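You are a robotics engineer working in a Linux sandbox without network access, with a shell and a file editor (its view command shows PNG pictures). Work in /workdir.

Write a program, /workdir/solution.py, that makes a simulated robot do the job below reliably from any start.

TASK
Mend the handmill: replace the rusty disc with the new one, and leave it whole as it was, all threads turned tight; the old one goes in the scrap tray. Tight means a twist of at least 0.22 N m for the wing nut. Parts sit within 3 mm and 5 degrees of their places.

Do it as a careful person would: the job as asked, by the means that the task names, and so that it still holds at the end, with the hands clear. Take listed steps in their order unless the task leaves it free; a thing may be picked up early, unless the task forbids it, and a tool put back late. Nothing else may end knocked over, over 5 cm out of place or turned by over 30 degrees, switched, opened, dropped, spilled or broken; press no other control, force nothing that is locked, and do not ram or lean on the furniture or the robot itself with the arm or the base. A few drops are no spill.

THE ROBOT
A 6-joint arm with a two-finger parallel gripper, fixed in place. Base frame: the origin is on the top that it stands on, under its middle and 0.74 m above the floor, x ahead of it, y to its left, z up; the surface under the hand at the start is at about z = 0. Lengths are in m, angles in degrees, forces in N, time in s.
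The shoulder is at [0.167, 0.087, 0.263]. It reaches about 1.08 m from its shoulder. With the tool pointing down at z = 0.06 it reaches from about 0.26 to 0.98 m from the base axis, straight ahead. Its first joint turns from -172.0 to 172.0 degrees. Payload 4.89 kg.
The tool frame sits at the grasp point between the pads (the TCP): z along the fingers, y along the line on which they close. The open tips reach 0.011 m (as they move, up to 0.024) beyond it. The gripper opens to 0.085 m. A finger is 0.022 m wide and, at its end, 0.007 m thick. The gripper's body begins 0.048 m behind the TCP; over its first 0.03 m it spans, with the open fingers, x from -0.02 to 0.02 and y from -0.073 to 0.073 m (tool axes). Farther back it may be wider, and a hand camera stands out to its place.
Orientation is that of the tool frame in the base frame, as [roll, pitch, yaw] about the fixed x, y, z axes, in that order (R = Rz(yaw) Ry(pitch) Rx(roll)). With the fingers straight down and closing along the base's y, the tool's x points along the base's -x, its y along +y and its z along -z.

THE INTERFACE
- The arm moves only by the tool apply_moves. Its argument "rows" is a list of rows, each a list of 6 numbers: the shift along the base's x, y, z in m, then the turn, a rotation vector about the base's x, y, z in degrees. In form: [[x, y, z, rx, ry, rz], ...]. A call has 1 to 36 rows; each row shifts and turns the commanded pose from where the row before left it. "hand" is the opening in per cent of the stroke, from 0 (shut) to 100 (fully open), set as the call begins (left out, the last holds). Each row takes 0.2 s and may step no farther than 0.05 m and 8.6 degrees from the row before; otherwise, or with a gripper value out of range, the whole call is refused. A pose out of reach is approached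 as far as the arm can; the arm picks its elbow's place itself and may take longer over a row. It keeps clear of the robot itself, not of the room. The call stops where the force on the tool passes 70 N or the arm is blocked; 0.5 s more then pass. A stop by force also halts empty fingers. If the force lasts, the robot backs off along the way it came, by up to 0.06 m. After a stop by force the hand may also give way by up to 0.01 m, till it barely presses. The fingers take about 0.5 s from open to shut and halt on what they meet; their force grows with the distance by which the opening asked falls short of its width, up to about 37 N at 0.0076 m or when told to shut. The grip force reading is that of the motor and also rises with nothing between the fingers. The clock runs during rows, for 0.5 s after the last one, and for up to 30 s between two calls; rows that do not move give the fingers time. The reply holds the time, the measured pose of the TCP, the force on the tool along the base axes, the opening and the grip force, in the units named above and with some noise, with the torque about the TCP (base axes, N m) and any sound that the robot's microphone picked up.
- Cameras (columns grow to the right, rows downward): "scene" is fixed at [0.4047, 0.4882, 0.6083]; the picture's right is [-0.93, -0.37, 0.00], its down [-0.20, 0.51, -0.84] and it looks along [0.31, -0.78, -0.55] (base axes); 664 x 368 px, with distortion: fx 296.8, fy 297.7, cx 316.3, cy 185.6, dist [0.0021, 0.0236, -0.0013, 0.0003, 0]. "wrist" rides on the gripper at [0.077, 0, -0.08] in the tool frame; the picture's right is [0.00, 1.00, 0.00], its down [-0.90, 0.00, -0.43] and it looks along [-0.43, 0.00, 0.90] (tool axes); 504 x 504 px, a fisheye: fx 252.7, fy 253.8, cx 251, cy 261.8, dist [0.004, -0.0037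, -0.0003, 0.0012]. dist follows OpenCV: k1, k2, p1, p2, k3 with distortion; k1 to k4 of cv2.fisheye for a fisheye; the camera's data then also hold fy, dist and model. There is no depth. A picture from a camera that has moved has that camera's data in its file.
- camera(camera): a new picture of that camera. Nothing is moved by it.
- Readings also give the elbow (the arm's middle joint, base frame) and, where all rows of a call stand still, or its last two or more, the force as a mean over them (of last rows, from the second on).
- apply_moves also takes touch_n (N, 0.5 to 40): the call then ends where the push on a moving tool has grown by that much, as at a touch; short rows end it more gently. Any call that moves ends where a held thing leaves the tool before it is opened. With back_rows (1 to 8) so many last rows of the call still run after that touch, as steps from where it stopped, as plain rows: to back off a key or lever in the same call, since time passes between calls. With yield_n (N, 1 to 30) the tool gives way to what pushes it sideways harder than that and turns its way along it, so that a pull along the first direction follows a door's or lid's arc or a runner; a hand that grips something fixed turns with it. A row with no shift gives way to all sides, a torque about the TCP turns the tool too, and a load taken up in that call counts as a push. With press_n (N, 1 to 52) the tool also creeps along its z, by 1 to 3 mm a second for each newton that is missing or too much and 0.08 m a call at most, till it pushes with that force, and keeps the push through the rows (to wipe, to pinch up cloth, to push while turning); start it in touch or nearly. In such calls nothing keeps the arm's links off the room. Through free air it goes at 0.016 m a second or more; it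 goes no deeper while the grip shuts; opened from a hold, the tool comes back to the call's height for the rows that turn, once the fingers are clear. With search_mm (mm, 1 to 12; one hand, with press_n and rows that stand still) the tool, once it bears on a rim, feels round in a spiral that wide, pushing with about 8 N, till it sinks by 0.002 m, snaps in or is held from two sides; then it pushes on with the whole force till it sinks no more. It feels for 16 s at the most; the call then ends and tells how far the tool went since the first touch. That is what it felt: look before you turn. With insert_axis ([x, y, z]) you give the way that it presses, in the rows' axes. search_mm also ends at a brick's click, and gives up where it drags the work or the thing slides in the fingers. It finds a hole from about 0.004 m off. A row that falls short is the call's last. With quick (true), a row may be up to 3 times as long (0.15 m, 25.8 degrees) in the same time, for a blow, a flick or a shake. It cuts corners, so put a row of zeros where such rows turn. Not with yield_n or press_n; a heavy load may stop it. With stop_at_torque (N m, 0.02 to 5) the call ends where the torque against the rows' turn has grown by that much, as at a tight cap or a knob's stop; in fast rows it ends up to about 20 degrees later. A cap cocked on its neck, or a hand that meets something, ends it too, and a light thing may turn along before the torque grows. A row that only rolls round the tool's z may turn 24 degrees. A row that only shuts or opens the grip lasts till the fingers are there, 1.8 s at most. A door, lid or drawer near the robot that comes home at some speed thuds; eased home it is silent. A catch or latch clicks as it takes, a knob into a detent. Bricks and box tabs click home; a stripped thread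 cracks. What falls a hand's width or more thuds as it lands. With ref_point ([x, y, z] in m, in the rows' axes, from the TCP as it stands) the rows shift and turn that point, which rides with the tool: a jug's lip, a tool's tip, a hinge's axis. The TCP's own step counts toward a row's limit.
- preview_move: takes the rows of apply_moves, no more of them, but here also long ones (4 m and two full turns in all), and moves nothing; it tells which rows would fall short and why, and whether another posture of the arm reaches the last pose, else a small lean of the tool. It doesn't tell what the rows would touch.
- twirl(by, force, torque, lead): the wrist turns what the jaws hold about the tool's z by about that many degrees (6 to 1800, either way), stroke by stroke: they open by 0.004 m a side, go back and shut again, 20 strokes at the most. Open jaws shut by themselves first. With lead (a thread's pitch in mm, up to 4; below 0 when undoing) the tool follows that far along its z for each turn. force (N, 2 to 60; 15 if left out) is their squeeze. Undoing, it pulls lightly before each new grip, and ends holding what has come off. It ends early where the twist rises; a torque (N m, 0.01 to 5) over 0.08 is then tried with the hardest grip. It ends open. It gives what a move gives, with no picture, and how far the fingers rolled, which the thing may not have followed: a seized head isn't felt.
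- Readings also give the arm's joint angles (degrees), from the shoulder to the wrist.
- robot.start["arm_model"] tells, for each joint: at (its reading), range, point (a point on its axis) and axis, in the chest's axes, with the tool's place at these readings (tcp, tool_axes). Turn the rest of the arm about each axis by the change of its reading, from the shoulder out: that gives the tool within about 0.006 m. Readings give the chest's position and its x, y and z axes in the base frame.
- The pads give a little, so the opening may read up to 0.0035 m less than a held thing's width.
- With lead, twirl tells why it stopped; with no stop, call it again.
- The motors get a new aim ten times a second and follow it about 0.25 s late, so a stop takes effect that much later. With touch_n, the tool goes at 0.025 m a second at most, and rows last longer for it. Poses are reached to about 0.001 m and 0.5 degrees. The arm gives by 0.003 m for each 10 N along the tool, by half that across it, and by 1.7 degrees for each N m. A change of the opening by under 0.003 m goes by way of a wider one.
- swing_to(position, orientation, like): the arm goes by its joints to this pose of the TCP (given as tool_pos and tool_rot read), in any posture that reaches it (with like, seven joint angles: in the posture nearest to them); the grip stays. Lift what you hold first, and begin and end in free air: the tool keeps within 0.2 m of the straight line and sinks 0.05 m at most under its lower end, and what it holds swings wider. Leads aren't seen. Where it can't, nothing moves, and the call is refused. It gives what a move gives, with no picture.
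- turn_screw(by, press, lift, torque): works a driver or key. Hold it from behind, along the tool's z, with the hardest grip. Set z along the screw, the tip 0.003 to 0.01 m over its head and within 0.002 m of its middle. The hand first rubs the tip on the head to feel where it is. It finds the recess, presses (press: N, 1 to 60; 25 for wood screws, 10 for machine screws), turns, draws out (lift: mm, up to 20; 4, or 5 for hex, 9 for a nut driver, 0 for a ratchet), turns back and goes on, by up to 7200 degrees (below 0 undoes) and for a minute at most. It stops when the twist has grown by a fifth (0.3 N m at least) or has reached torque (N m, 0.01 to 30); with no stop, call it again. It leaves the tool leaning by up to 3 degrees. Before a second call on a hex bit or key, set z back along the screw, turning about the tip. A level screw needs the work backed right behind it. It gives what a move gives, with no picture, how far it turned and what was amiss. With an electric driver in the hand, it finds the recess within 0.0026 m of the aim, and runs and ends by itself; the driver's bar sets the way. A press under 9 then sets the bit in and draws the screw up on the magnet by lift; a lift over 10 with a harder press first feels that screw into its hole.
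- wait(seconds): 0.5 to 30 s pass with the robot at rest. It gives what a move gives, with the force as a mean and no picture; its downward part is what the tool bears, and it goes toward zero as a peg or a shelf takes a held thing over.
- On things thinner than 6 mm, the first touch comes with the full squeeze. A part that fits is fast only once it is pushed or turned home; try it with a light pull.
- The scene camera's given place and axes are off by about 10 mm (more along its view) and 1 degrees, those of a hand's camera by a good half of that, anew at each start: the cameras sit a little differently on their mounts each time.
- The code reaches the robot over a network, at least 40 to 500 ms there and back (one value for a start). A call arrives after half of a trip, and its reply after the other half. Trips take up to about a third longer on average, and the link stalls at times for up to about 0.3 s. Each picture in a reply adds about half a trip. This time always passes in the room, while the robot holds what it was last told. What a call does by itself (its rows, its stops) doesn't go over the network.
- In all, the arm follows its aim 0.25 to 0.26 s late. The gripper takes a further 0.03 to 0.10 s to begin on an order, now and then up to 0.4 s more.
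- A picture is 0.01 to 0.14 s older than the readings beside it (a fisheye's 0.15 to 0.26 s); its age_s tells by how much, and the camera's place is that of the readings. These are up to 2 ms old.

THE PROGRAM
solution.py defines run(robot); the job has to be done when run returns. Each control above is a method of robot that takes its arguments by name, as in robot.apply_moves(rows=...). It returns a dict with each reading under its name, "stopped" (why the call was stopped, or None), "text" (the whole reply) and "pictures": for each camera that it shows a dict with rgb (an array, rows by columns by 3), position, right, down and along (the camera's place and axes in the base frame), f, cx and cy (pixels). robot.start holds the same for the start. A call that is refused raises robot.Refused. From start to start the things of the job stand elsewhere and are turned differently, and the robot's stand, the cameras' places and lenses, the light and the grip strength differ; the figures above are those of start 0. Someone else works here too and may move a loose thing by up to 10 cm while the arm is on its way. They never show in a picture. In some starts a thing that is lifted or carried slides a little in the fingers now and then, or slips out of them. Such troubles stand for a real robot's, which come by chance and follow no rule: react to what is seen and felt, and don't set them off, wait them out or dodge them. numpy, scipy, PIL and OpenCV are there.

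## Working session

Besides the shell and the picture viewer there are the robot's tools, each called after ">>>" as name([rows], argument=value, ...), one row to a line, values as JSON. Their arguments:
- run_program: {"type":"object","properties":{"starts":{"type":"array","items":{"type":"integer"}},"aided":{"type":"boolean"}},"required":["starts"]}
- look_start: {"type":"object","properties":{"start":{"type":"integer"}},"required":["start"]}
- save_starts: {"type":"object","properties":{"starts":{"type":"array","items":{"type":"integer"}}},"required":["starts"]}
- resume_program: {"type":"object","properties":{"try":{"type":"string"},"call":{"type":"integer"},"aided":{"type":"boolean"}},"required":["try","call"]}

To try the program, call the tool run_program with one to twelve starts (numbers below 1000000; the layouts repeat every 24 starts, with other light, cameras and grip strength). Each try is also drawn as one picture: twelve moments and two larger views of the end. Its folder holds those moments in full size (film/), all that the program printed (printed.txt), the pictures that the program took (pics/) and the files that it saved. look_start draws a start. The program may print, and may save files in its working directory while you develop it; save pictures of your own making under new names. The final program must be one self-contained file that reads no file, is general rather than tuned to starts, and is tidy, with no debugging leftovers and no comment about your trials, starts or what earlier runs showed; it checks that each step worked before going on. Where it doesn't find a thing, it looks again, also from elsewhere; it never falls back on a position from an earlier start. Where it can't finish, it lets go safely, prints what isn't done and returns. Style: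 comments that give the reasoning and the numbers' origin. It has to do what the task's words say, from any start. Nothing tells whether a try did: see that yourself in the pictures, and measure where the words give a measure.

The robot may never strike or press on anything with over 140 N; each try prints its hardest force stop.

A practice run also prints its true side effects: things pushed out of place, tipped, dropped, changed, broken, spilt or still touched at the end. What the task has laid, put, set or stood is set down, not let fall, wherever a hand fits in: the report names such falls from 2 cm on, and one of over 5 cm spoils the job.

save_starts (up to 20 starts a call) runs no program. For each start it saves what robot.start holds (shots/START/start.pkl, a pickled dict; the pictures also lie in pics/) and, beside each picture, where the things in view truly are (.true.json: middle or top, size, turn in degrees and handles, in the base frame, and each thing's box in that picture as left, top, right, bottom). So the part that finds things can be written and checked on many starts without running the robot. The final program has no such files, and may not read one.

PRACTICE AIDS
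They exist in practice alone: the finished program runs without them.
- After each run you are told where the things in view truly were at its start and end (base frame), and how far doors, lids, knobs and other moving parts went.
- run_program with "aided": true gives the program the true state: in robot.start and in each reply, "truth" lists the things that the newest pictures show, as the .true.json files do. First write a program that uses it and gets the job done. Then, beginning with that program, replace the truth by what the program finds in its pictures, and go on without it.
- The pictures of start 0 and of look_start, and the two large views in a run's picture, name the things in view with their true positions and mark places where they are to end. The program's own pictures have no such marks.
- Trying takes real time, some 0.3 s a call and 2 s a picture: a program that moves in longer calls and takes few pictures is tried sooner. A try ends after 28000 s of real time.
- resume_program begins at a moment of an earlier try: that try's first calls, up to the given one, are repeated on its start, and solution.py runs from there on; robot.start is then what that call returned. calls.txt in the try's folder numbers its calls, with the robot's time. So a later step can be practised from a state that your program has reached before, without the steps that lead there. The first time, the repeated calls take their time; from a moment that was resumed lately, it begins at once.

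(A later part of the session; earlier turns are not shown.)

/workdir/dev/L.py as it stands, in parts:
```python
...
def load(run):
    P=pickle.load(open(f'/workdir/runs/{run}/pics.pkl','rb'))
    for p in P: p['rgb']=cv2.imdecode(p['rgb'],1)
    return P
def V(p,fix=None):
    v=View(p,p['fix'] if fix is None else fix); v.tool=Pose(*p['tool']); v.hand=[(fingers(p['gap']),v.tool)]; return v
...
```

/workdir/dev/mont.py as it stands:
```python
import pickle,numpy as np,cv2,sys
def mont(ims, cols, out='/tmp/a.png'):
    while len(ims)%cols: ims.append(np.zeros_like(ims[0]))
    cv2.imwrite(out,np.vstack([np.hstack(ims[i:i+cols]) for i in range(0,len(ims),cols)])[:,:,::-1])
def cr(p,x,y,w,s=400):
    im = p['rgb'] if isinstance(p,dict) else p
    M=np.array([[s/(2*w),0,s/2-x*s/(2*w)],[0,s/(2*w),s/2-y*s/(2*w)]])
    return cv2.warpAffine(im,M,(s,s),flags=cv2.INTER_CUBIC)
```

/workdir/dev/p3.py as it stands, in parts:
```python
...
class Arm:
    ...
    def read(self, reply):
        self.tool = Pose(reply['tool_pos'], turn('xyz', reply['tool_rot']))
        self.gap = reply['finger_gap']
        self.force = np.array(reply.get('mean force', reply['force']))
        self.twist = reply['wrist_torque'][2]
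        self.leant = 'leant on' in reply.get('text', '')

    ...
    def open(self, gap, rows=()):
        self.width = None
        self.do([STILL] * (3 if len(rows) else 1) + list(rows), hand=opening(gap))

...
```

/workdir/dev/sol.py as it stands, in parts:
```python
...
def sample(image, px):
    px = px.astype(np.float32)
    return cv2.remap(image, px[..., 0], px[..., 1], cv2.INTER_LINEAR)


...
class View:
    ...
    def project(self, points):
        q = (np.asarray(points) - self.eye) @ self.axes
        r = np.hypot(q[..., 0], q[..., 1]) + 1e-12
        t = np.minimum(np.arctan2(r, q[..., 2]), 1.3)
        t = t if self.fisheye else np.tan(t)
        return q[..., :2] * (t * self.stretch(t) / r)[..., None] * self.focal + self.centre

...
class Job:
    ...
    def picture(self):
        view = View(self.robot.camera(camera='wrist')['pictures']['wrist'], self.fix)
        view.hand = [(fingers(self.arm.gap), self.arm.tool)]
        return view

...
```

```bash
cd /workdir/dev; sed -n 331,620p p4.py; cat dbg.py; cat L.py
```

```text
        raise Stuck('the rusty disc finds no rest in the tray')

    def move(self, part, put):
        """Fetch a part from wherever it is and put it; if it slips or doesn't take, begin again."""
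        self.in_work = part
        for _ in range(TRIES):
            try:
                if part.seat or put in (self.fit_part, self.screw_on):
                    self.locate_mill()
                if self.fetch(part) and put(part):
                    return
                if self.arm.width:  # a new grip and a new look may do it
                    self.park(part)
            except Slipped:
                self.lose(part)
        raise Stuck(f'the {part.name} would not go where it should')

    def fetch(self, part):
        if not part.seat:
            self.locate(part)
            if part not in self.nuts or part.pose.t[2] < 0.12:
                return self.take(part, part.pose)
            part.seat = self.mill.inv() * level(np.r_[part.pose.t[:2], NUT_FREE], part.pose.yaw)  # back on its stud
        return self.unscrew(part) if part in self.nuts else self.take(part, self.mill * part.seat)

    def lose(self, part):
        """A slip is noticed late, so the part lies somewhere between its last place and the hand."""
        self.arm.open(part.width + 0.018)
        if not part.seat:
            below = self.arm.tool * self.held
            part.leads = [part.pose, level(np.r_[(part.pose.t + below.t)[:2] / 2, 0.005], below.yaw)]
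            part.pose = level(np.r_[below.t[:2], 0.005], below.yaw)

    # ---- the mill as a whole

    def slide_mill(self, shift):
        """Draw the mill along the table by its yoke, which the nuts hold fast; returns how far it went."""
        arm, start = self.arm, self.mill.t
        for _ in range(TRIES):
            way = start + shift - self.mill.t
            if np.linalg.norm(way) < 0.0025:
                return self.mill.t - start
            if np.linalg.norm(way) > 0.05:  # someone else has given it a new place
                return np.zeros(3)
            if self.close_on(self.yoke, self.mill * YOKE_SEAT):
                arm.width, grasp = None, arm.tool.t
                arm.shift(0.004 * UP)  # takes some 12 N off the table, so it slides and doesn't tip
                arm.shift(way * (1 + 0.002 / np.linalg.norm(way)), 0.003, touch_n=30)  # the arm gives 2 mm
                arm.shift(arm.tool.t - arm.aim.t)
                self.mill = Pose(self.mill.t + (arm.tool.t - grasp) * (1, 1, 0), self.mill.R)
                self.let_go(self.yoke)
            self.locate_mill()
        raise Stuck('the mill does not slide')

    def make_room(self):
        """A mill too near the base is drawn outward for the time of the work."""
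        self.locate_mill()
        stud = min((self.mill(seat.t) for seat in NUT_SEATS), key=lambda point: apart(point, self.arm.axis))
        lack = NUT_REACH - apart(stud, self.arm.axis)
        if lack > 0:
            self.drawn = self.slide_mill(min(lack + 0.006, 0.045) * self.arm.outward(stud))

    # ---- the wing nuts

    def straddle(self, point, yaw, way):
        """Bring the open fingers down round a nut at this yaw of the tool, or half a turn from it,
        as far back as can be for turning that way (1 tightens). Tells whether they got there."""
        arm, back = self.arm, -way * ROLL_LIMIT
        roll = back + way * (way * (arm.roll(pointing_down(point, yaw)) - back) % 180)
        if np.linalg.norm(arm.tool.t - point) < 0.012:
            arm.open(0.056, [[*(point - arm.aim.t), 0, 0, 0]] + roll_rows(roll - arm.roll(arm.aim)))
            return True
        self.go(raised(arm.rolled(point, roll), 0.03), hand=opening(0.058))
        return not arm.feel_down(0.03, 5, 0.005)

    def fork(self, stud, wings, way):
        """Put the fingers loosely to either side of a nut's wings, whose yaw is given.

        Like that they turn it by form, at any height and with over 1 N m, whereas a grip on the
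        wings' tips slips from 0.3 N m on. Tells whether the fingers are in place.
        """
        arm = self.arm
        if not self.straddle(np.r_[stud[:2], NUT_SEATS[0].t[2] + 0.028], wings - FORK_LEAD * way, way):
            return False
        arm.do([STILL] * 3, hand=opening(FORK))
        if arm.gap > FORK + 0.004:
            arm.do([STILL] * 2)
        return arm.gap < FORK + 0.004

    def nut_on(self, nut):
        """The nut on its stud as the camera sees it, or None."""
        foot = self.mill(nut.seat.t)
        views, others = self.look_at(foot, 0.225), self.surroundings(nut)
        tries = [fit(views, [(NUT, Pose())], level(foot, self.mill.yaw + yaw), (1.5, 1.5, 3, 0, 0, 12), others,
                     reaches=(6, 3, 2)) for yaw in range(0, 180, 15)]
        pose, share = max(tries, key=lambda pair: pair[1])
        return pose if share > 0.45 else None  # with the wings elsewhere it is under 0.3

    def unscrew(self, nut):
        """Turn a nut off its stud and lift it clear; tells whether the hand has it."""
        arm, pose = self.arm, self.nut_on(nut)
        if pose is None:
            return False
        foot, wings, empty = self.mill(nut.seat.t), pose.yaw, arm.weigh()
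        if foot[2] < NUT_FREE - 0.0008:  # it may be tight
            if not self.fork(foot, wings, -1):
                self.let_go(nut)
                return False
            arm.do(roll_rows(-20, 5) + roll_rows(-130, 12), stop_at_torque=1.2)
            wings = arm.tool.yaw - FORK_LAG
        for _ in range(24):
            if not (self.straddle(foot + nut.hold * UP, wings + 90, -1) and arm.grip(nut.width)):
                self.let_go(nut)
                return False
            # As long as the thread holds, a pull of a few mm loads the arm by some 5 N.
            stroke = ROLL_LIMIT + arm.roll(arm.aim)
            arm.do(roll_rows(-stroke) + [[0, 0, 0.0025, 0, 0, 0]] + [STILL] * 3)
            wings = arm.tool.yaw + 90
            foot[:2] += 0.4 * (arm.tool.t + GIVE * (arm.force - empty) - foot)[:2]
            foot[2] = min(foot[2] + PITCH * stroke / 360, NUT_FREE)
            nut.seat = self.mill.inv() * level(foot, wings)
            if arm.force[2] - empty[2] > -1.5:
                arm.shift(0.0025 * UP, still=3)
                if arm.force[2] - empty[2] > -1.5:
                    self.held = nut.grips()[0].inv()
                    nut.seat, nut.pose = None, level(foot, wings)
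                    arm.shift(0.02 * UP, 0.005)
                    return True
        raise Stuck('a wing nut does not come off')

    def start_thread(self, nut, stud):
        """Set the held nut on a stud and give it most of a turn; tells whether the thread took."""
        arm = self.arm
        self.go(raised(arm.rolled(stud + nut.hold * UP, -ROLL_LIMIT), 0.024))
        if not self.sits_well(nut) or self.held.tilt < 176:
            return False
        empty = arm.weigh()
        arm.shift((stud - (arm.aim * self.held).t) * (1, 1, 0))
        if not arm.feel_down((arm.aim * self.held).t[2] - NUT_FREE + 0.005, 3, 0.003):
            return False
        arm.do([STILL] * 3, press_n=8, search_mm=3)
        if abs((arm.tool * self.held).t[2] - NUT_FREE) > 0.0045:
            return False
        if arm.do(roll_rows(ROLL_LIMIT - arm.roll(arm.aim), 15), press_n=5, stop_at_torque=0.2):
            arm.do(roll_rows(-ROLL_LIMIT - arm.roll(arm.aim)))  # it binds, so it sits askew
        arm.shift(0.0045 * UP, still=3)
        return arm.force[2] - empty[2] < -2

    def run_down(self):
        """Turn the fork on to the wrist's end or till the nut is tight; tells whether it is.

        The torque can be read only just after a move, so once it rises the steps are small.
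        """
        arm, idle = self.arm, np.inf  # steps since something resisted
        for _ in range(100):
            left = ROLL_LIMIT - arm.roll(arm.aim)
            if left < 3:
                break
            if idle < 12:
                arm.do(roll_rows(3))
                if arm.twist > TIGHT:
                    return True
                idle = 0 if arm.twist > 0.1 else idle + 1
            elif arm.do(roll_rows(left, 15), stop_at_torque=0.2):
                idle = 0
        return False

    def screw_on(self, nut):
        """Screw the held nut on; tells whether it is tight, and all the way down."""
        arm, seat = self.arm, NUT_SEATS[self.nuts.index(nut)]
        stud = np.r_[self.mill(seat.t)[:2], NUT_FREE]
        if not self.start_thread(nut, stud) and not arm.shift(0.02 * UP, 0.005, touch_n=8):
            return False
        stud[:2] = (stud + arm.tool.t)[:2] / 2
        wings, tight = arm.tool.yaw + 90, False
        height = NUT_FREE - PITCH * (ROLL_LIMIT + arm.roll(arm.tool)) / 360
        while not tight and height > seat.t[2] - 0.003 and self.fork(stud, wings, 1):
            contact = arm.roll(arm.tool) + FORK_LAG - FORK_LEAD
            tight = self.run_down()
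            wings = arm.tool.yaw + FORK_LAG
            height -= PITCH * max(arm.roll(arm.tool) - contact, 30) / 360
        nut.seat = at_least(level(seat.t, wings - self.mill.yaw), height)
        self.let_go(nut)
        return tight and height < seat.t[2] + 0.001

    # ---- yoke and disc

    def sink(self, goal, depth, search):
        """Lower the held part toward the tool pose goal; how far over that it comes to rest."""
        arm, over = self.arm, raised(goal, depth + 0.006)
        arm.do(arm.path([at_least(arm.aim, over.t[2]), over]))
        if not arm.feel_down(depth + 0.012, 4, 0.003):
            return np.inf
        if search and arm.tool.t[2] > goal.t[2] + HOME:
            arm.do([STILL] * 3, press_n=8, search_mm=3, insert_axis=[0, 0, -1])
            arm.feel_down(depth, 4, 0.003)
        return arm.tool.t[2] - goal.t[2]

    def excess(self, part):
        """Feel the top of a part on the mill: how much higher it is than it should be."""
        arm, gap = self.arm, max(part.width - 0.016, 0)
        touch = self.mill(part.seat.t) + (part.height + fingertips(gap)) * UP
        self.go(raised(arm.rolled(touch, arm.roll(arm.aim)), 0.02), hand=opening(gap))
        arm.feel_down(0.028, 3, 0.003)
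        excess = arm.tool.t[2] - touch[2]
        arm.shift(0.03 * UP)
        return excess

    def fit_part(self, part):
        """Put the disc on its arbor or the yoke on its studs; tells whether it is home."""
        arm = self.arm
        seat, depth = (YOKE_SEAT, 0.066) if part is self.yoke else (DISC_SEAT, 0.018)

        def goals():
            return [self.mill * seat * level((0, 0, 0), yaw) * self.held.inv() for yaw in range(0, 360, part.period)]

        self.go(raised(self.best(goals()), depth + 0.014))
        if not self.sits_well(part):
            return False
        # The ribs leave open whether the disc's square hole is in line or 45 degrees off.
        # In line it sinks deeper, even if it catches on the arbor's edge.
        ways = sorted(goals(), key=lambda goal: abs(arm.roll(goal) - arm.roll(arm.aim)))
        ways = [ways[0], self.best(ways[1:3])] if part is self.new else ways[:1]
        rests = {}
        for goal in ways:
            rests[goal] = self.sink(goal, depth, False)
            if rests[goal] < HOME:
                break
        else:
            if not any(self.sink(goal, depth, True) < HOME for goal in sorted(ways, key=rests.get)):
                arm.shift((depth + 0.01) * UP, 0.008)
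                return False
        part.seat = seat
        self.let_go(part)
        excess = self.excess(part)
        if abs(excess) > 0.0025:
            part.seat = raised(seat, excess) if excess > 0 else None
        return part.seat is seat

    # ---- from start to end

    def put_back(self):
        """Return the mill to its place and see that it is whole."""
        self.locate_mill()
        self.slide_mill(-self.drawn)
        if not all(self.nut_on(nut) for nut in self.nuts):
            raise Stuck('a wing nut is not seen on its stud')

    def withdraw(self):
        """Set down whatever is still held and take the hand clear."""
        arm = self.arm
        try:
            if arm.width and not self.in_work.seat:
                self.park(self.in_work)
        except (Stuck, Slipped):
            arm.width = None
            arm.feel_down(arm.tool.t[2])
        arm.open(min(arm.gap + 0.016, STROKE))
        arm.do(arm.path([at_least(arm.aim, 0.2), arm.wide(at_least(arm.aim, 0.3))]))

    def mend(self):
        steps = [('find the things', self.survey),
                 ('make room for the hand', self.make_room),
                 *(('take a wing nut off', self.move, nut, self.park) for nut in self.nuts),
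                 ('take the yoke off', self.move, self.yoke, self.park),
                 ('scrap the rusty disc', self.move, self.old, self.scrap),
                 ('fit the new disc', self.move, self.new, self.fit_part),
                 ('put the yoke back', self.move, self.yoke, self.fit_part),
                 *(('screw a wing nut tight', self.move, nut, self.screw_on) for nut in self.nuts),
                 ('leave the mill whole in its place', self.put_back)]
        for done, (_, step, *arguments) in enumerate(steps):
            try:
                step(*arguments)
            except (Stuck, self.robot.Refused) as reason:
                print(f'Stopped, as {reason}. Not done: ' + ', '.join(name for name, *_ in steps[done:]) + '.')
                break
        else:
            print('The mill is mended.')
        self.withdraw()


def run(robot):
    Job(robot).mend()


# ================= development harness =================
import pickle as _pk, sys as _sys, traceback as _tb, time as _time
np.set_printoptions(suppress=True, precision=1, linewidth=200)
_LOG = open('log.txt', 'w'); _PICS = []; _S = {'truth': None, 't': 0, 'n': 0, 'job': None}
_DROP = {}; _SEED = 0; _MAXDROP = 4; _TILT = 0
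def _log(*a): print(*a, file=_LOG, flush=True)
def _P(p): return 'None' if p is None else f'<{p.t[0]*1e3:.1f} {p.t[1]*1e3:.1f} {p.t[2]*1e3:.1f} y{p.yaw:.1f} t{p.tilt:.1f}>'
def _stack():
    return '.'.join(f.name for f in _tb.extract_stack()[:-2] if f.name in _NAMES and f.name not in ('mend', 'do', 'look_from', 'go', 'move', 'fetch', 'shift'))[-48:]
class _Proxy:
    def __init__(s, r): s.r = r; s.start = r.start; s.Refused = r.Refused
    def preview_move(s, **k):
        _S['n'] += 1; o = s.r.preview_move(**k)
        if 'would fall short' in o: _log(f"  #{_S['n']} preview {_stack()} n{len(k['rows'])} {o['text'][:110]}")
        return o
    def camera(s, **k):
        _S['n'] += 1; o = s.r.camera(**k); p = dict(o['pictures'][k['camera']]); j = _S['job']
        T = o.get('truth'); _S['truth'] = T['things'] if isinstance(T, dict) else T
        p.update(tool=(j.arm.tool.t, j.arm.tool.R), gap=j.arm.gap, truth=_S['truth'], tag=_stack(), fix=j.fix, time=_S['t'])
        p['rgb'] = cv2.imencode('.png', p['rgb'])[1]; _PICS.append(p); return o
    def apply_moves(s, **k):
        j = _S['job']; st = _stack()
        if _DROP and j and j.arm.width and 'hand' not in k and (st.endswith(('travel', 'take')) or st.endswith('unscrew') and j.in_work.seat is None) \
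                and _S.setdefault('rng', np.random.default_rng(int(abs(s.start['tool_pos'][0]) * 1e4) + _SEED)).random() < _DROP.get(j.in_work.name, 0) and _S.get('drops', 0) < _MAXDROP:
            _S['drops'] = _S.get('drops', 0) + 1
            n = int(_S['rng'].integers(1, len(k['rows']) + 1)); w = j.arm.width
            s.moves(**{**k, 'rows': k['rows'][:n]})
            if _TILT:
                a = _S['rng'].normal(size=2); a *= _S['rng'].uniform(0, _TILT) / np.linalg.norm(a) / 4
                s.moves(rows=[[0, 0, 0, *a, 0]] * 4)
            s.moves(rows=[STILL] * 2, hand=opening(w + 0.012))
            o = s.moves(rows=[STILL] * 4, hand=opening(w - 0.012))
            if _TILT: o = s.moves(rows=[[0, 0, 0, *-a, 0]] * 4)
            _log(f"DROPPED {j.in_work.name} in {st} row {n}/{len(k['rows'])} at {np.array(o['tool_pos']) * 1e3}")
            o = dict(o); o['stopped'] = 'the held thing left the tool'; return o
        return s.moves(**k)
    def moves(s, **k):
        _S['n'] += 1; o = s.r.apply_moves(**k); _S['t'] = o['time']; rows = np.array(k['rows'])
        extra = [l for l in o['text'].split('\n') if not l.startswith(('time', 'tool_', 'force', 'mean force', 'wrist_', 'finger_', 'gripper_', 'joint', 'elbow', 'chest'))]
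        extra = ' '.join(extra).replace("the force on the tool changed by as much as was asked; the commanded pose now lies on the row's line, as far along as the tool got", 'TOUCH')
        opt = ' '.join(f'{a[:5]}={v:.3g}' for a, v in k.items() if a != 'rows' and np.isscalar(v))
        f = o.get('mean force', o['force'])
        _log(f"  #{_S['n']} {o['time']:.0f}s {_stack()} n{len(rows)} dz{rows[:,2].sum()*1e3:.1f} rz{rows[:,5].sum():.0f} {opt} -> {np.array(o['tool_pos'])*1e3} j{o['joint angles'][-1]:.1f} F{np.array(f)} T{o['wrist_torque']} g{o['finger_gap']*1e3:.1f}/{o['gripper_force']:.0f} {extra[:260]}")
        return o
def _err(name, pose, period=360):
    c = [t for t in _S['truth'] or [] if name in t['name'] and 'centre' in t]
    if not c or pose is None: return ''
    h = {'wing nut': .012, 'yoke': .039}.get(name, .013); q = pose((0, 0, h)); t = min(c, key=lambda t: np.linalg.norm(q - t['centre']))
    return f"err {(q - t['centre'])*1e3} yaw {wrap(pose.yaw - t['yaw'], period):.1f} truetilt {t['tilt']}"
def _after(name, job, a, r):
    if name == 'lose':
        o = job.robot.r.camera(camera='scene'); _S['n'] += 1; T = o.get('truth') or []
        return a[0].name + ' ' + str([(t['centre'], t['yaw'], t['tilt']) for t in (T['things'] if isinstance(T, dict) else T) if a[0].name in t['name'] and 'centre' in t])
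    if name == 'locate_mill':
        c = [t for t in _S['truth'] or [] if 'body' in t['name']]
        return _P(job.mill) + (f" err {(job.mill((0,.0095,.07)) - c[0]['centre'])*1e3} {wrap(job.mill.yaw - c[0]['yaw']):.1f}" if c else '')
    if name == 'locate': return f'{a[0].name} {_P(a[0].pose)} {_err(a[0].name, a[0].pose, a[0].period)}'
    if name == 'nut_on': return f'{_P(r)} {_err("wing nut", r, 180)}'
    if name == 'sits_well': return f'{a[0].name} {r} ' + f"held {_P(job.held)} share {_S.get('share', 0):.2f} "  + 'held:' + _err(a[0].name, job.arm.tool * job.held, a[0].period)
    if name == 'survey': return f'fix {job.fix*1e3} tray {_P(job.tray)} new {_P(job.new.pose)}'
    if name == 'free_place': return f'{r*1e3}'
    if name == 'make_out': return f'{_P(r[0])} {r[1]:.2f}'
    return f'{getattr(a[0], "name", a[0] if np.isscalar(a[0]) else "") if a else ""} {_P(r) if isinstance(r, Pose) else r if np.isscalar(r) or isinstance(r, tuple) else ""}'
_NAMES = {n for c in (Job, Arm) for n in vars(c) if not n.startswith('_')}
def _wrap(name):
    f = getattr(Job, name)
    def g(job, *a, **k):
        try: r = f(job, *a, **k)
        except (Slipped, Stuck) as e: _log(f"{_S['t']:.0f}s {name} RAISED {type(e).__name__} {e}"); raise
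        _log(f"{_S['t']:.0f}s {name}: {_after(name, job, a, r)}"); return r
    setattr(Job, name, g)
for _n in [n for n in vars(Job) if n in _NAMES and n not in ('picture', 'lookout', 'look_from', 'look_round', 'look_at', 'awkward', 'room', 'assembly', 'surroundings', 'unclaimed', 'best', 'clear', 'go', 'lying_about', 'fetch', 'straddle', 'fork', 'mend', 'let_go')]: _wrap(_n)
_init = Job.__init__
def _init2(job, robot): _init(job, robot); _S['job'] = job
Job.__init__ = _init2
_fit = fit
def fit(views, parts, *a, **k):
    r = _fit(views, parts, *a, **k)
    _S['shares'] = (_S.get('shares', []) + [r[1]])[-3:]; _S['share'] = max(_S['shares'])
    if len(parts) > 1 or parts[0][0] is BODY: _log(f'    fit {_P(r[0])} {r[1]:.2f}')
    return r
_run = run
def run(robot):
    try: _run(_Proxy(robot))
    except Exception: print(_tb.format_exc()[-400:])
    finally:
        j = _S['job']; print('t', _S['t'], 'calls', _S['n'])
        _pk.dump(_PICS, open('pics.pkl', 'wb')); _pk.dump({k: v for k, v in vars(j).items() if isinstance(v, np.ndarray)}, open('maps.pkl', 'wb'))
import sys,pickle,json,time,os,glob; sys.path.insert(0,'/workdir/dev')
exec(''.join(open(f'/workdir/dev/{f}.py').read() for f in ('p1','p2','p3','p4','ov')))
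from mont import *
np.set_printoptions(suppress=True,precision=1,linewidth=200)
def load(run):
    P=pickle.load(open(f'/workdir/runs/{run}/pics.pkl','rb'))
    for p in P: p['rgb']=cv2.imdecode(p['rgb'],1)
    return P
def V(p,fix=None):
    v=View(p,p['fix'] if fix is None else fix); v.tool=Pose(*p['tool']); v.hand=[(fingers(p['gap']),v.tool)]; return v
def tru(p,name): return [t for t in p['truth'] if name in t['name'] and 'centre' in t]
def tpose(t):
    h={'wing nut':.012,'mill yoke':.039,'handmill body':0.07}.get(t['name'],.013)
    return level(t['centre'],t['yaw'])*Pose((0,-0.0095*(h==0.07),-h))
R=lambda p:f'<{(p.t*1000)} y{p.yaw:.1f} t{p.tilt:.1f}>'
```

```bash
cd /workdir/runs; for s in 130 134 135 138; do echo "=== $s"; grep -v "^  #" 025_start$s/log.txt | grep -v "^    fit" | cut -c1-220 | tail -45; done
```

```text
=== 130
42s locate_mill: <366.8 -283.8 0.0 y-158.5 t0.0> err [-0.7  0.3  0. ] -0.5
42s make_room:  
46s locate_mill: <367.1 -284.3 0.0 y-158.5 t0.0> err [-0.4 -0.1 -0. ] -0.5
49s nut_on: <426.8 -260.7 128.8 y20.9 t0.0> err [-0.2 -0.7  0.8] yaw -1.1 truetilt 0
152s unscrew: wing nut True
152s sits_well: wing nut True held <0.0 0.0 25.5 y90.0 t180.0> share 0.76 held:err [-0.2 -0.1  0. ] yaw -6.0 truetilt 0
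152s free_place: [ 623. -194.   10.]
162s set_down: wing nut True
162s park: wing nut True
162s move: wing nut 
168s locate_mill: <367.5 -282.9 0.0 y-158.6 t0.0> err [-0.   0.3 -0. ] -0.6
171s nut_on: <307.8 -306.2 128.0 y-158.3 t0.0> err [-0.2  0.8 -0. ] yaw -0.3 truetilt 0
288s unscrew: wing nut True
288s sits_well: wing nut True held <0.0 0.0 25.5 y90.0 t180.0> share 0.83 held:err [-0.7  0.1 -0.7] yaw -1.0 truetilt 0
288s free_place: [ 738. -199.   10.]
DROPPED wing nut in park.set_down.travel row 15/35 at [ 518.1 -305.6  250.3]
295s set_down RAISED Slipped 
295s park RAISED Slipped 
296s lose: wing nut [([0.622, -0.194, 0.022], -135.0, 0), ([0.519, -0.306, 0.012], 19.0, 0)]
300s make_out: <308.4 -306.2 132.9 y9.0 t0.0> 0.17
300s make_out: <394.5 -275.7 135.0 y24.1 t0.0> 0.07
300s make_out: <337.7 -298.1 136.6 y24.0 t0.0> 0.14
305s make_out: <517.4 -306.3 2.7 y19.7 t0.0> 0.89
309s make_out: <518.0 -306.1 0.1 y19.1 t0.0> 0.91
309s locate: wing nut <518.0 -306.1 0.1 y19.1 t0.0> err [-1.  -0.1  0.1] yaw 0.1 truetilt 0
317s close_on: wing nut False
317s take: wing nut False
321s make_out: <517.8 -305.9 -1.6 y19.2 t0.0> 0.93
321s locate: wing nut <517.8 -305.9 -1.6 y19.2 t0.0> err [-1.2  0.1 -1.6] yaw 0.2 truetilt 0
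328s close_on: wing nut False
328s take: wing nut False
332s make_out: <517.9 -305.7 -3.3 y19.3 t0.0> 0.86
332s locate: wing nut <517.9 -305.7 -3.3 y19.3 t0.0> err [-1.1  0.3 -3.3] yaw 0.3 truetilt 0
340s close_on: wing nut False
340s take: wing nut False
344s make_out: <518.1 -305.6 -3.6 y18.8 t0.0> 0.90
344s locate: wing nut <518.1 -305.6 -3.6 y18.8 t0.0> err [-0.9  0.4 -3.6] yaw -0.2 truetilt 0
351s close_on: wing nut False
351s take: wing nut False
355s make_out: <517.9 -305.8 -3.2 y19.7 t0.0> 0.91
355s locate: wing nut <517.9 -305.8 -3.2 y19.7 t0.0> err [-1.1  0.2 -3.2] yaw 0.7 truetilt 0
363s close_on: wing nut False
363s take: wing nut False
363s move RAISED Stuck the wing nut would not go where it should
366s withdraw:  
=== 134
40s make_room:  
43s locate_mill: <258.1 -350.2 0.0 y-69.9 t0.0> err [-0.9 -0.9  0. ] 0.1
46s nut_on: <235.8 -289.9 128.6 y-70.9 t0.0> err [-0.2 -0.9  0.6] yaw -0.9 truetilt 0
DROPPED wing nut in unscrew row 1/5 at [ 236.  -289.9  168. ]
154s unscrew: wing nut True
154s sits_well: wing nut True held <0.0 0.0 30.8 y90.0 t180.0> share 0.84 held:err [-0.1 -0.9  1.2] yaw -1.1 truetilt 0
154s free_place: [ 400. -550.    0.]
165s set_down: wing nut True
165s park: wing nut True
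165s move: wing nut 
171s locate_mill: <255.6 -344.1 0.0 y-70.1 t0.0> err [-1.4  0.1  0. ] -0.1
174s nut_on: <277.8 -404.6 128.1 y-70.2 t0.0> err [-0.2 -0.6  0.1] yaw -0.2 truetilt 0
DROPPED wing nut in unscrew row 4/5 at [ 277.2 -404.7  181.3]
291s unscrew RAISED Slipped 
292s lose: wing nut [([0.4, -0.548, 0.012], 1.0, 0), ([0.278, -0.404, 0.148], -1.0, 0)]
296s make_out: <277.5 -404.2 137.5 y-1.9 t0.0> 0.61
296s locate: wing nut <277.5 -404.2 137.5 y-1.9 t0.0> err [-0.5 -0.2  1.5] yaw -0.9 truetilt 0
299s nut_on: <277.5 -404.1 136.5 y-1.2 t0.0> err [-0.5 -0.1  0.5] yaw -0.2 truetilt 0
313s unscrew RAISED Slipped 
314s lose: wing nut [([0.4, -0.548, 0.012], 1.0, 0), ([0.278, -0.404, 0.147], -9.0, 0)]
317s locate_mill: <256.5 -344.0 0.0 y-70.2 t0.0> err [0.4 0.2 0. ] -0.2
321s nut_on: <278.1 -404.2 136.3 y-9.3 t0.0> err [ 0.1 -0.2  1.3] yaw -0.3 truetilt 0
332s unscrew RAISED Slipped 
333s lose: wing nut [([0.4, -0.548, 0.012], 1.0, 0), ([0.278, -0.404, 0.147], -13.0, 0)]
336s locate_mill: <256.4 -344.1 0.0 y-70.1 t0.0> err [-0.7  0.1  0. ] -0.1
340s nut_on: <278.3 -404.5 137.1 y-13.2 t0.0> err [ 0.3 -0.5  2.1] yaw -0.2 truetilt 0
356s unscrew: wing nut True
356s sits_well: wing nut False held <1.1 0.3 26.0 y90.0 t174.6> share 0.77 held:err [-0.6  0.2  0.4] yaw 0.4 truetilt 6
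356s free_place: [ 490. -270.    0.]
367s set_down: wing nut True
367s park: wing nut True
367s move: wing nut 
372s locate_mill: <255.7 -344.3 0.0 y-70.0 t0.0> err [-1.4 -0.1 -0. ] -0.0
379s close_on: yoke True
382s take: yoke True
382s sits_well: yoke True held <0.2 -0.0 84.7 y-90.0 t180.0> share 0.74 held:err [-0.5 -0.4 -0.2] yaw 0.1 truetilt 0
382s free_place: [435. 225.   0.]
DROPPED yoke in park.set_down.travel row 1/1 at [434.1 225.3 113.6]
394s set_down RAISED Slipped 
394s park RAISED Slipped 
395s lose: yoke [([0.434, 0.226, 0.039], 40.0, 0)]
402s make_out: <254.1 -344.6 68.8 y-70.2 t0.0> 0.06
415s locate RAISED Stuck something is in the way of the arm
415s move RAISED Stuck something is in the way of the arm
418s withdraw:  
=== 135
439s make_out: <506.6 -52.2 12.7 y-16.1 t13.8> 1.00
439s locate: new disc <506.6 -52.2 12.7 y-16.1 t13.8> err [-0.3  0.1  1.4] yaw -0.1 truetilt 15
447s close_on: new disc True
448s take: new disc True
453s sits_well: new disc True held <-5.4 -0.0 36.0 y46.0 t165.0> share 0.87 held:err [ 0.2 -0.4  2. ] yaw -0.1 truetilt 1
456s sink:  0.012837760131201331
460s sink:  0.015137760131201328
464s sink:  0.0015377601312013267
472s excess: new disc 0.0003430988705741267
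472s fit_part: new disc True
472s move: new disc 
475s locate_mill: <341.5 -75.3 0.0 y-134.8 t0.0> err [ 1.2  0.  -0. ] 0.2
481s make_out: <362.7 256.3 0.1 y99.6 t0.0> 0.83
481s locate: yoke <362.7 256.3 0.1 y99.6 t0.0> err [0.7 0.3 0.1] yaw -0.4 truetilt 0
487s close_on: yoke True
490s take: yoke True
DROPPED yoke in fit_part.travel row 23/27 at [387.2 -84.8 249.7]
498s fit_part RAISED Slipped 
498s lose: yoke [([0.463, -0.063, 0.033], -135.0, 71)]
501s locate_mill: <339.8 -75.4 0.0 y-134.9 t0.0> err [-0.5 -0.1 -0. ] 0.1
512s make_out: <468.7 -52.3 0.6 y50.9 t0.0> 0.24
515s make_out: <465.5 -65.8 -10.8 y44.8 t0.0> 0.31
515s make_out: <427.5 -101.2 0.4 y45.4 t0.0> 0.20
515s make_out: <290.9 -70.6 4.2 y86.5 t0.0> 0.03
532s make_out: <467.8 -63.3 12.4 y44.0 t0.0> 0.31
532s make_out: <429.8 -101.0 4.7 y43.1 t0.0> 0.22
532s make_out: <559.6 -187.6 4.3 y138.1 t0.0> 0.16
538s make_out: <465.4 -64.1 -1.1 y48.6 t0.0> 0.18
538s make_out: <425.8 -98.7 2.1 y43.3 t0.0> 0.14
538s make_out: <329.5 -28.8 4.1 y0.0 t0.0> 0.03
545s make_out: <399.9 -275.9 -8.3 y49.0 t0.0> 0.23
545s make_out: <366.7 -316.0 0.1 y47.5 t0.0> 0.21
545s make_out: <435.6 -237.6 -5.1 y49.8 t0.0> 0.18
560s make_out: <460.5 -68.5 -4.2 y47.7 t0.0> 0.22
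560s make_out: <465.9 -185.1 3.3 y43.4 t0.0> 0.15
560s make_out: <426.4 -96.2 -1.7 y41.3 t0.0> 0.15
566s make_out: <398.5 -271.0 1.6 y47.7 t0.0> 0.14
566s make_out: <361.5 -318.4 -0.2 y53.3 t0.0> 0.12
566s make_out: <412.1 -154.4 7.3 y43.4 t0.0> 0.05
570s make_out: <466.4 -64.9 4.3 y46.9 t0.0> 0.19
570s make_out: <437.9 -211.7 2.0 y48.0 t0.0> 0.19
570s make_out: <426.3 -95.6 1.7 y39.5 t0.0> 0.15
570s locate RAISED Stuck the yoke cannot be found
570s move RAISED Stuck the yoke cannot be found
574s withdraw:  
=== 138
363s close_on: yoke True
366s take: yoke True
366s sits_well: yoke True held <-0.6 0.0 84.9 y90.0 t180.0> share 0.43 held:err [ 0.3  0.9 -0.3] yaw 0.8 truetilt 0
366s free_place: [459. -13.   0.]
371s set_down RAISED Slipped 
371s park RAISED Slipped 
372s lose: yoke [([0.471, -0.046, 0.039], -144.0, 0)]
376s make_out: <425.4 -309.5 72.2 y-179.8 t0.0> 0.07
381s make_out: <470.5 -46.1 -0.1 y36.0 t0.0> 0.79
384s make_out: <470.0 -46.4 -0.5 y36.0 t0.0> 0.79
384s locate: yoke <470.0 -46.4 -0.5 y36.0 t0.0> err [-1.  -0.4 -0.5] yaw -0.0 truetilt 0
390s close_on: yoke True
393s take: yoke True
393s sits_well: yoke True held <-0.1 -0.0 85.5 y-90.0 t180.0> share 0.66 held:err [-0.5  0.4 -0.9] yaw -0.3 truetilt 0
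393s free_place: [459. -13.   0.]
400s set_down: yoke True
400s park: yoke True
400s move: yoke 
405s locate_mill: <423.9 -306.6 0.0 y179.4 t0.0> err [-1.2 -0.1  0. ] 0.4
410s close_on: rusty disc True
DROPPED rusty disc in take row 1/4 at [ 424.2 -305.9  125.3]
415s take: rusty disc True
419s locate_tray:  
426s set_down: rusty disc True
429s locate_tray:  
432s make_out: <147.6 -288.1 5.0 y0.0 t0.0> 0.97
432s locate: rusty disc <147.6 -288.1 5.0 y0.0 t0.0> err [-0.4 -0.1  1. ] yaw 0.0 truetilt 0
432s scrap: rusty disc True
432s move: rusty disc 
436s locate_mill: <424.4 -306.3 0.0 y179.5 t0.0> err [-0.7  0.2  0. ] 0.5
441s make_out: <668.1 -338.6 10.2 y-8.7 t0.0> 1.00
441s locate: new disc <668.1 -338.6 10.2 y-8.7 t0.0> err [-0.9  0.4  0.2] yaw 0.3 truetilt 0
447s close_on: new disc True
448s take: new disc True
DROPPED new disc in fit_part.travel row 20/25 at [ 424.2 -304.6  226.1]
456s fit_part RAISED Slipped 
457s lose: new disc [([0.426, -0.307, 0.099], -2.0, 0)]
460s locate_mill: <425.0 -306.5 0.0 y179.4 t0.0> err [-0.1  1.   0. ] 0.4
470s make_out: <420.3 -247.4 4.2 y21.5 t0.0> 0.01
470s make_out: <422.6 -431.7 4.0 y-10.0 t0.0> 0.06
490s make_out: <194.5 154.9 3.4 y14.5 t8.2> 0.21
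521s make_out: <197.2 155.1 4.5 y12.2 t6.7> 0.19
533s locate RAISED Stuck the new disc cannot be found
533s move RAISED Stuck the new disc cannot be found
536s withdraw:  
```

```bash
cd /workdir/runs; grep -n -A14 "309s locate" 025_start130/log.txt | cut -c1-260; echo; grep -A30 "395s lose" 025_start134/log.txt | cut -c1-300; ls 025_start130
```

```text
146:  #175 309s locate.look_at.travel n4 dz-0.0 rz-0  -> [ 543.8 -239.3  201.2] j-142.6 F[0.1 0.1 0.1] T[-0.02, 0.04, -0.03] g60.5/0 
147-309s make_out: <518.0 -306.1 0.1 y19.1 t0.0> 0.91
148:309s locate: wing nut <518.0 -306.1 0.1 y19.1 t0.0> err [-1.  -0.1  0.1] yaw 0.1 truetilt 0
149-  #179 312s take.close_on.travel n7 dz-145.7 rz7 hand=70.6 -> [ 517.3 -306.2   55.9] j-157.1 F[ 0.3 -0.3 -0.1] T[0.03, -0.02, -0.01] g60.5/0 
150-  #180 314s take.close_on.feel_down n7 dz-30.0 rz0 touch=5 -> [ 517.3 -306.4   38.6] j-157.1 F[-0.2  0.2  0.9] T[0.0, 0.03, -0.01] g60.5/0 stopped in row 6: TOUCH
151-  #181 314s take.close_on n1 dz2.0 rz0  -> [ 518.5 -306.5   40.9] j-157.0 F[-0.8 -0.5  0.2] T[0.01, 0.04, 0.01] g60.5/0 
152-  #182 316s take.close_on.let_go.open n1 dz0.0 rz0 hand=68.2 -> [ 518.4 -306.5   40.8] j-157.0 F[0.  0.1 0.1] T[0.0, 0.0, 0.04] g58.5/0 
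153-  #183 317s take.close_on.let_go n3 dz45.0 rz0  -> [ 517.3 -306.6   85.4] j-157.1 F[-0.7  1.   0.7] T[0.02, 0.02, 0.01] g58.5/0 
154-317s close_on: wing nut False
155-317s take: wing nut False
156-  #185 319s locate.look_at.travel n6 dz115.8 rz-7  -> [ 465.4 -256.1  202.5] j-151.1 F[-0.9  0.7  0.7] T[-0.03, 0.02, 0.01] g58.5/0 
157-  #188 321s locate.look_at.travel n4 dz-0.3 rz0  -> [ 544.9 -238.6  201.6] j-143.2 F[0.8 0.6 0.6] T[0.0, 0.05, 0.0] g58.5/0 
158-321s make_out: <517.8 -305.9 -1.6 y19.2 t0.0> 0.93
159-321s locate: wing nut <517.8 -305.9 -1.6 y19.2 t0.0> err [-1.2  0.1 -1.6] yaw 0.2 truetilt 0
160-  #192 323s take.close_on.travel n7 dz-147.5 rz7 hand=70.6 -> [ 517.  -306.3   53.4] j-157.1 F[-0.6  0.   0.3] T[0.0, 0.04, 0.0] g60.2/0 
161-  #193 325s take.close_on.feel_down n7 dz-30.0 rz0 touch=5 -> [ 518.4 -306.3   38.9] j-157.0 F[ 0.7 -0.3  1.7] T[-0.02, 0.07, -0.01] g60.2/0 stopped in row 5: TOUCH
162-  #194 326s take.close_on n1 dz2.0 rz0  -> [ 518.1 -306.4   40.2] j-157.0 F[-0.1  0.5 -0.6] T[0.0, -0.02, 0.0] g60.2/0 

  #243 395s lose.open n1 dz0.0 rz0 hand=30.6 -> [434.1 225.3 113.5] j-116.8 F[0.2 0.2 0.1] T[-0.04, 0.01, 0.0] g25.9/0 
395s lose: yoke [([0.434, 0.226, 0.039], 40.0, 0)]
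  #246 400s locate.look_at.travel n23 dz102.6 rz-90  -> [ 275.3 -273.6  215. ] j-114.7 F[ 0.3 -0.8 -0.5] T[0.01, 0.02, 0.0] g25.9/0 
  #249 402s locate.look_at.travel n4 dz0.3 rz0  -> [ 328.3 -335.6  215.3] j-109.7 F[ 0.6  0.3 -0.3] T[0.0, -0.05, -0.01] g25.9/0 
402s make_out: <254.1 -344.6 68.8 y-70.2 t0.0> 0.06
  #252 407s locate.look_at.travel n16 dz-69.8 rz41  -> [393.1  -7.5 146.1] j-106.2 F[ 0.1 -1.4  0.5] T[0.0, 0.02, 0.03] g25.9/0 
  #255 409s locate.look_at.travel n3 dz0.0 rz8  -> [398.5   6.7 146.1] j-111.2 F[ 0.4 -0.5 -0.1] T[-0.01, 0.02, 0.0] g25.9/0 
  #258 413s locate.look_at.travel n16 dz0.0 rz44  -> [365.7 241.2 145.8] j-115.3 F[-0.4 -0.6  0.7] T[0.01, 0.03, -0.01] g25.9/0 
  #261 414s locate.look_at.travel n3 dz0.1 rz0  -> [397.7 266.3 145.9] j-112.9 F[-0.1  0.   0.2] T[0.02, -0.02, -0.01] g25.9/0 stops so far: 1, the hardest at 70 N stopped in row 3: the force on the tool passed its limit at 70 N (the readings are from after the stop); the commanded pose is now the m
  #262 415s locate.look_at.travel n4 dz0.0 rz0 touch=15 -> [397.4 266.6 146. ] j-112.9 F[-0.4 -2.6  0.6] T[0.15, -0.08, -0.03] g25.9/0 stops so far: 1, the hardest at 70 N stopped in row 2: TOUCH
415s locate RAISED Stuck something is in the way of the arm
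415s move RAISED Stuck something is in the way of the arm
  #263 416s withdraw.open n1 dz0.0 rz0 hand=49.3 -> [396.4 265.6 144.8] j-112.7 F[-0.9 -4.8 -1.2] T[0.27, 0.04, -0.21] g41.6/0 stops so far: 1, the hardest at 70 N
  #264 418s withdraw n5 dz154.0 rz2  -> [410.3 267.1 229.1] j-113.3 F[ 0.2  0.4 -0.3] T[-0.01, -0.02, 0.02] g37.1/0 stops so far: 2, the hardest at 72 N stopped in row 5: the force on the tool passed its limit at 72 N (the readings are from after the stop); the commanded pose is now the measured one
418s withdraw:  
calls.txt
film
film.png
log.txt
maps.pkl
pics
pics.pkl
printed.txt
solution.py
```

```bash
cd /workdir/dev; cat mont.py | head -30; cat > t1.py <<'E'
exec(open('/workdir/dev/L.py').read())
ims=[]
P=load('025_start130'); ims+= [p['rgb'] for p in P[-2:]]
P=load('025_start134'); ims+= [p['rgb'] for p in P[-2:]]
a=np.vstack([np.hstack(ims[:2]),np.hstack(ims[2:])]); cv2.imwrite('/workdir/dev/o.png',a[...,::-1])
E
python3 t1.py; ls /workdir/runs/025_start134/film
```

```text
import pickle,numpy as np,cv2,sys
def mont(ims, cols, out='/tmp/a.png'):
    while len(ims)%cols: ims.append(np.zeros_like(ims[0]))
    cv2.imwrite(out,np.vstack([np.hstack(ims[i:i+cols]) for i in range(0,len(ims),cols)])[:,:,::-1])
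def cr(p,x,y,w,s=400):
    im = p['rgb'] if isinstance(p,dict) else p
    M=np.array([[s/(2*w),0,s/2-x*s/(2*w)],[0,s/(2*w),s/2-y*s/(2*w)]])
    return cv2.warpAffine(im,M,(s,s),flags=cv2.INTER_CUBIC)
00_0s.png
01_28s.png
02_55s.png
03_83s.png
04_114s.png
05_145s.png
06_169s.png
07_219s.png
08_277s.png
09_314s.png
10_372s.png
11_418s.png
```

View /workdir/dev/o.png

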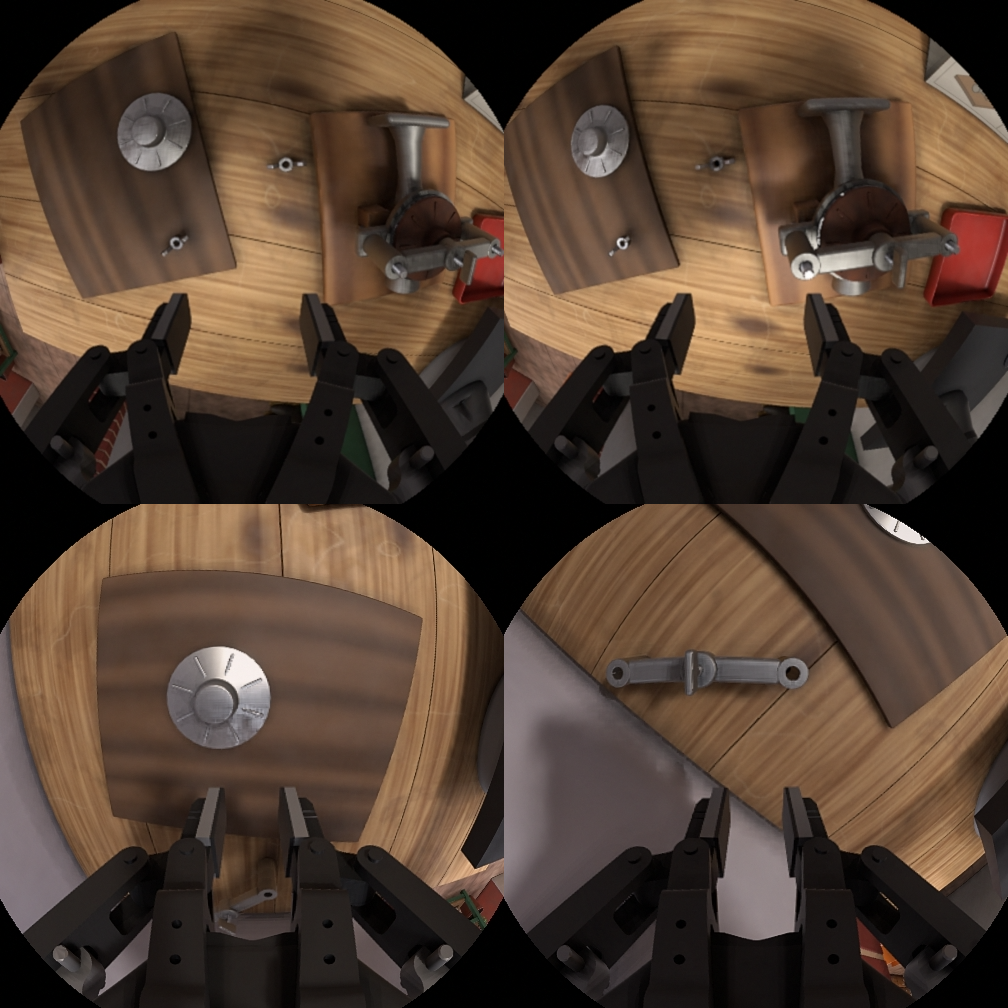

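View /workdir/runs/025_start134/film.png

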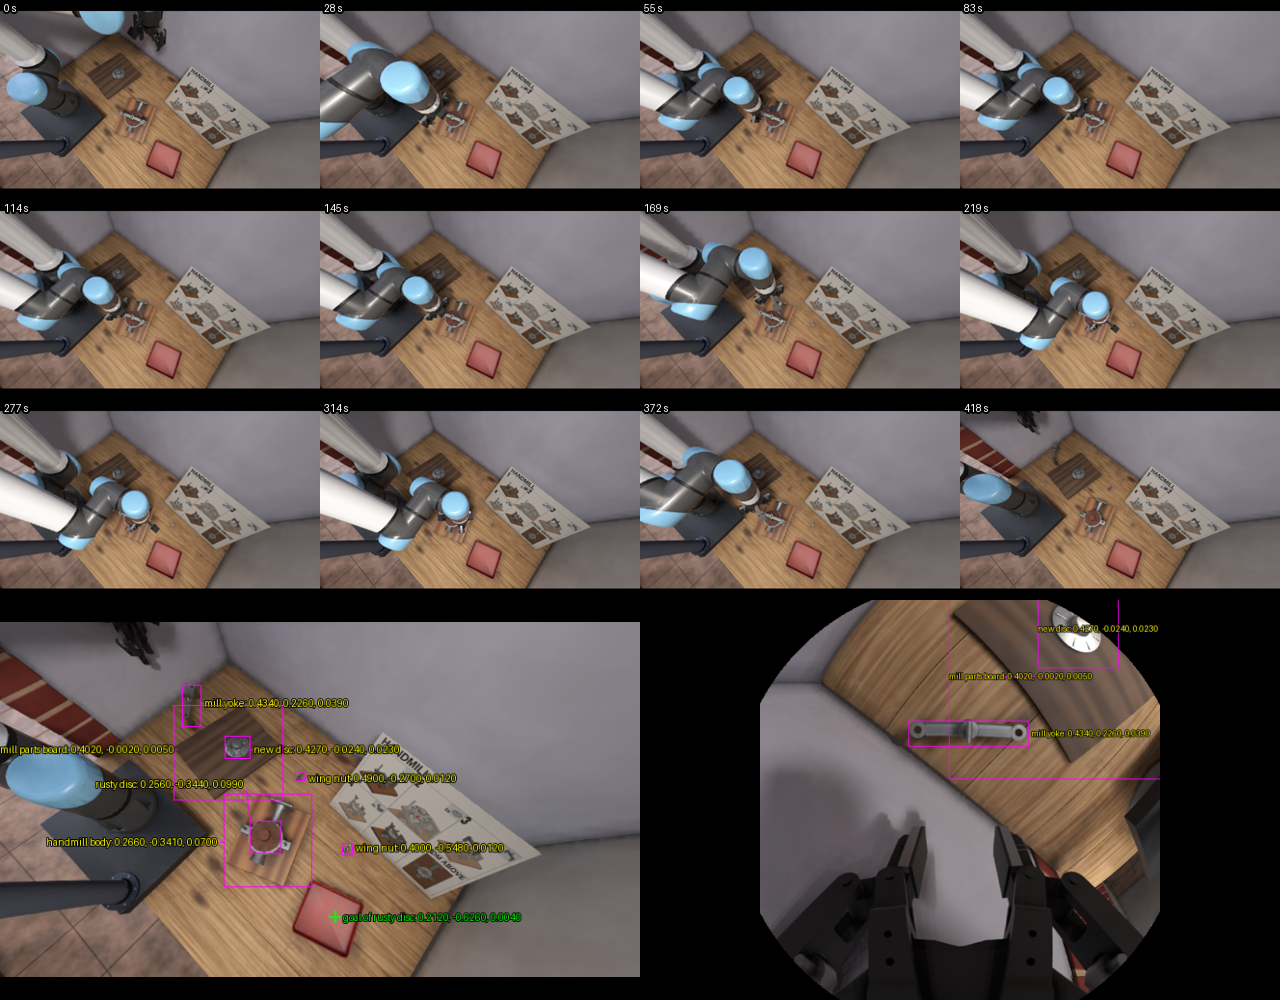

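```bash
cd /workdir/dev; cat > t1.py <<'E'
exec(open('/workdir/dev/L.py').read())
ims=[]
for s in (134,120,121,123,125,130):
    run=f'025_start{s}'
    M=pickle.load(open(f'/workdir/runs/{run}/maps.pkl','rb'))
    P=load(run); P=[p for p in P if 'survey' in p['tag']][-9:]
    views=[V(p,M['fix']) for p in P]
    pts=M['map']; tot=0; w=0
    for v in views:
        px=v.project(pts); c=sample(v.clear,px); tot=tot+sample(v.picture['rgb'].astype('f4'),px)*c[...,None]; w=w+c
    rgb=(tot/np.maximum(w,1e-3)[...,None]).astype('u1')
    o=rgb.copy(); o[M['clearance']==0]=(o[M['clearance']==0]*0.5+np.array([0,0,127])).astype('u1')
    o[(M['flat']>0)&(M['flat']<0.008)]=(0,255,0)
    for im in (rgb,o):
        im=np.ascontiguousarray(im)
        c=((np.zeros(2)-pts[0,0,:2])/0.005).astype(int); cv2.circle(im,tuple(map(int,c)),4,(255,0,0),-1)
        ims.append(cv2.resize(im[::-1],(420,420)))
mont(ims,4,'/workdir/dev/o.png')
E
python3 t1.py
```

```text
(no output)
```

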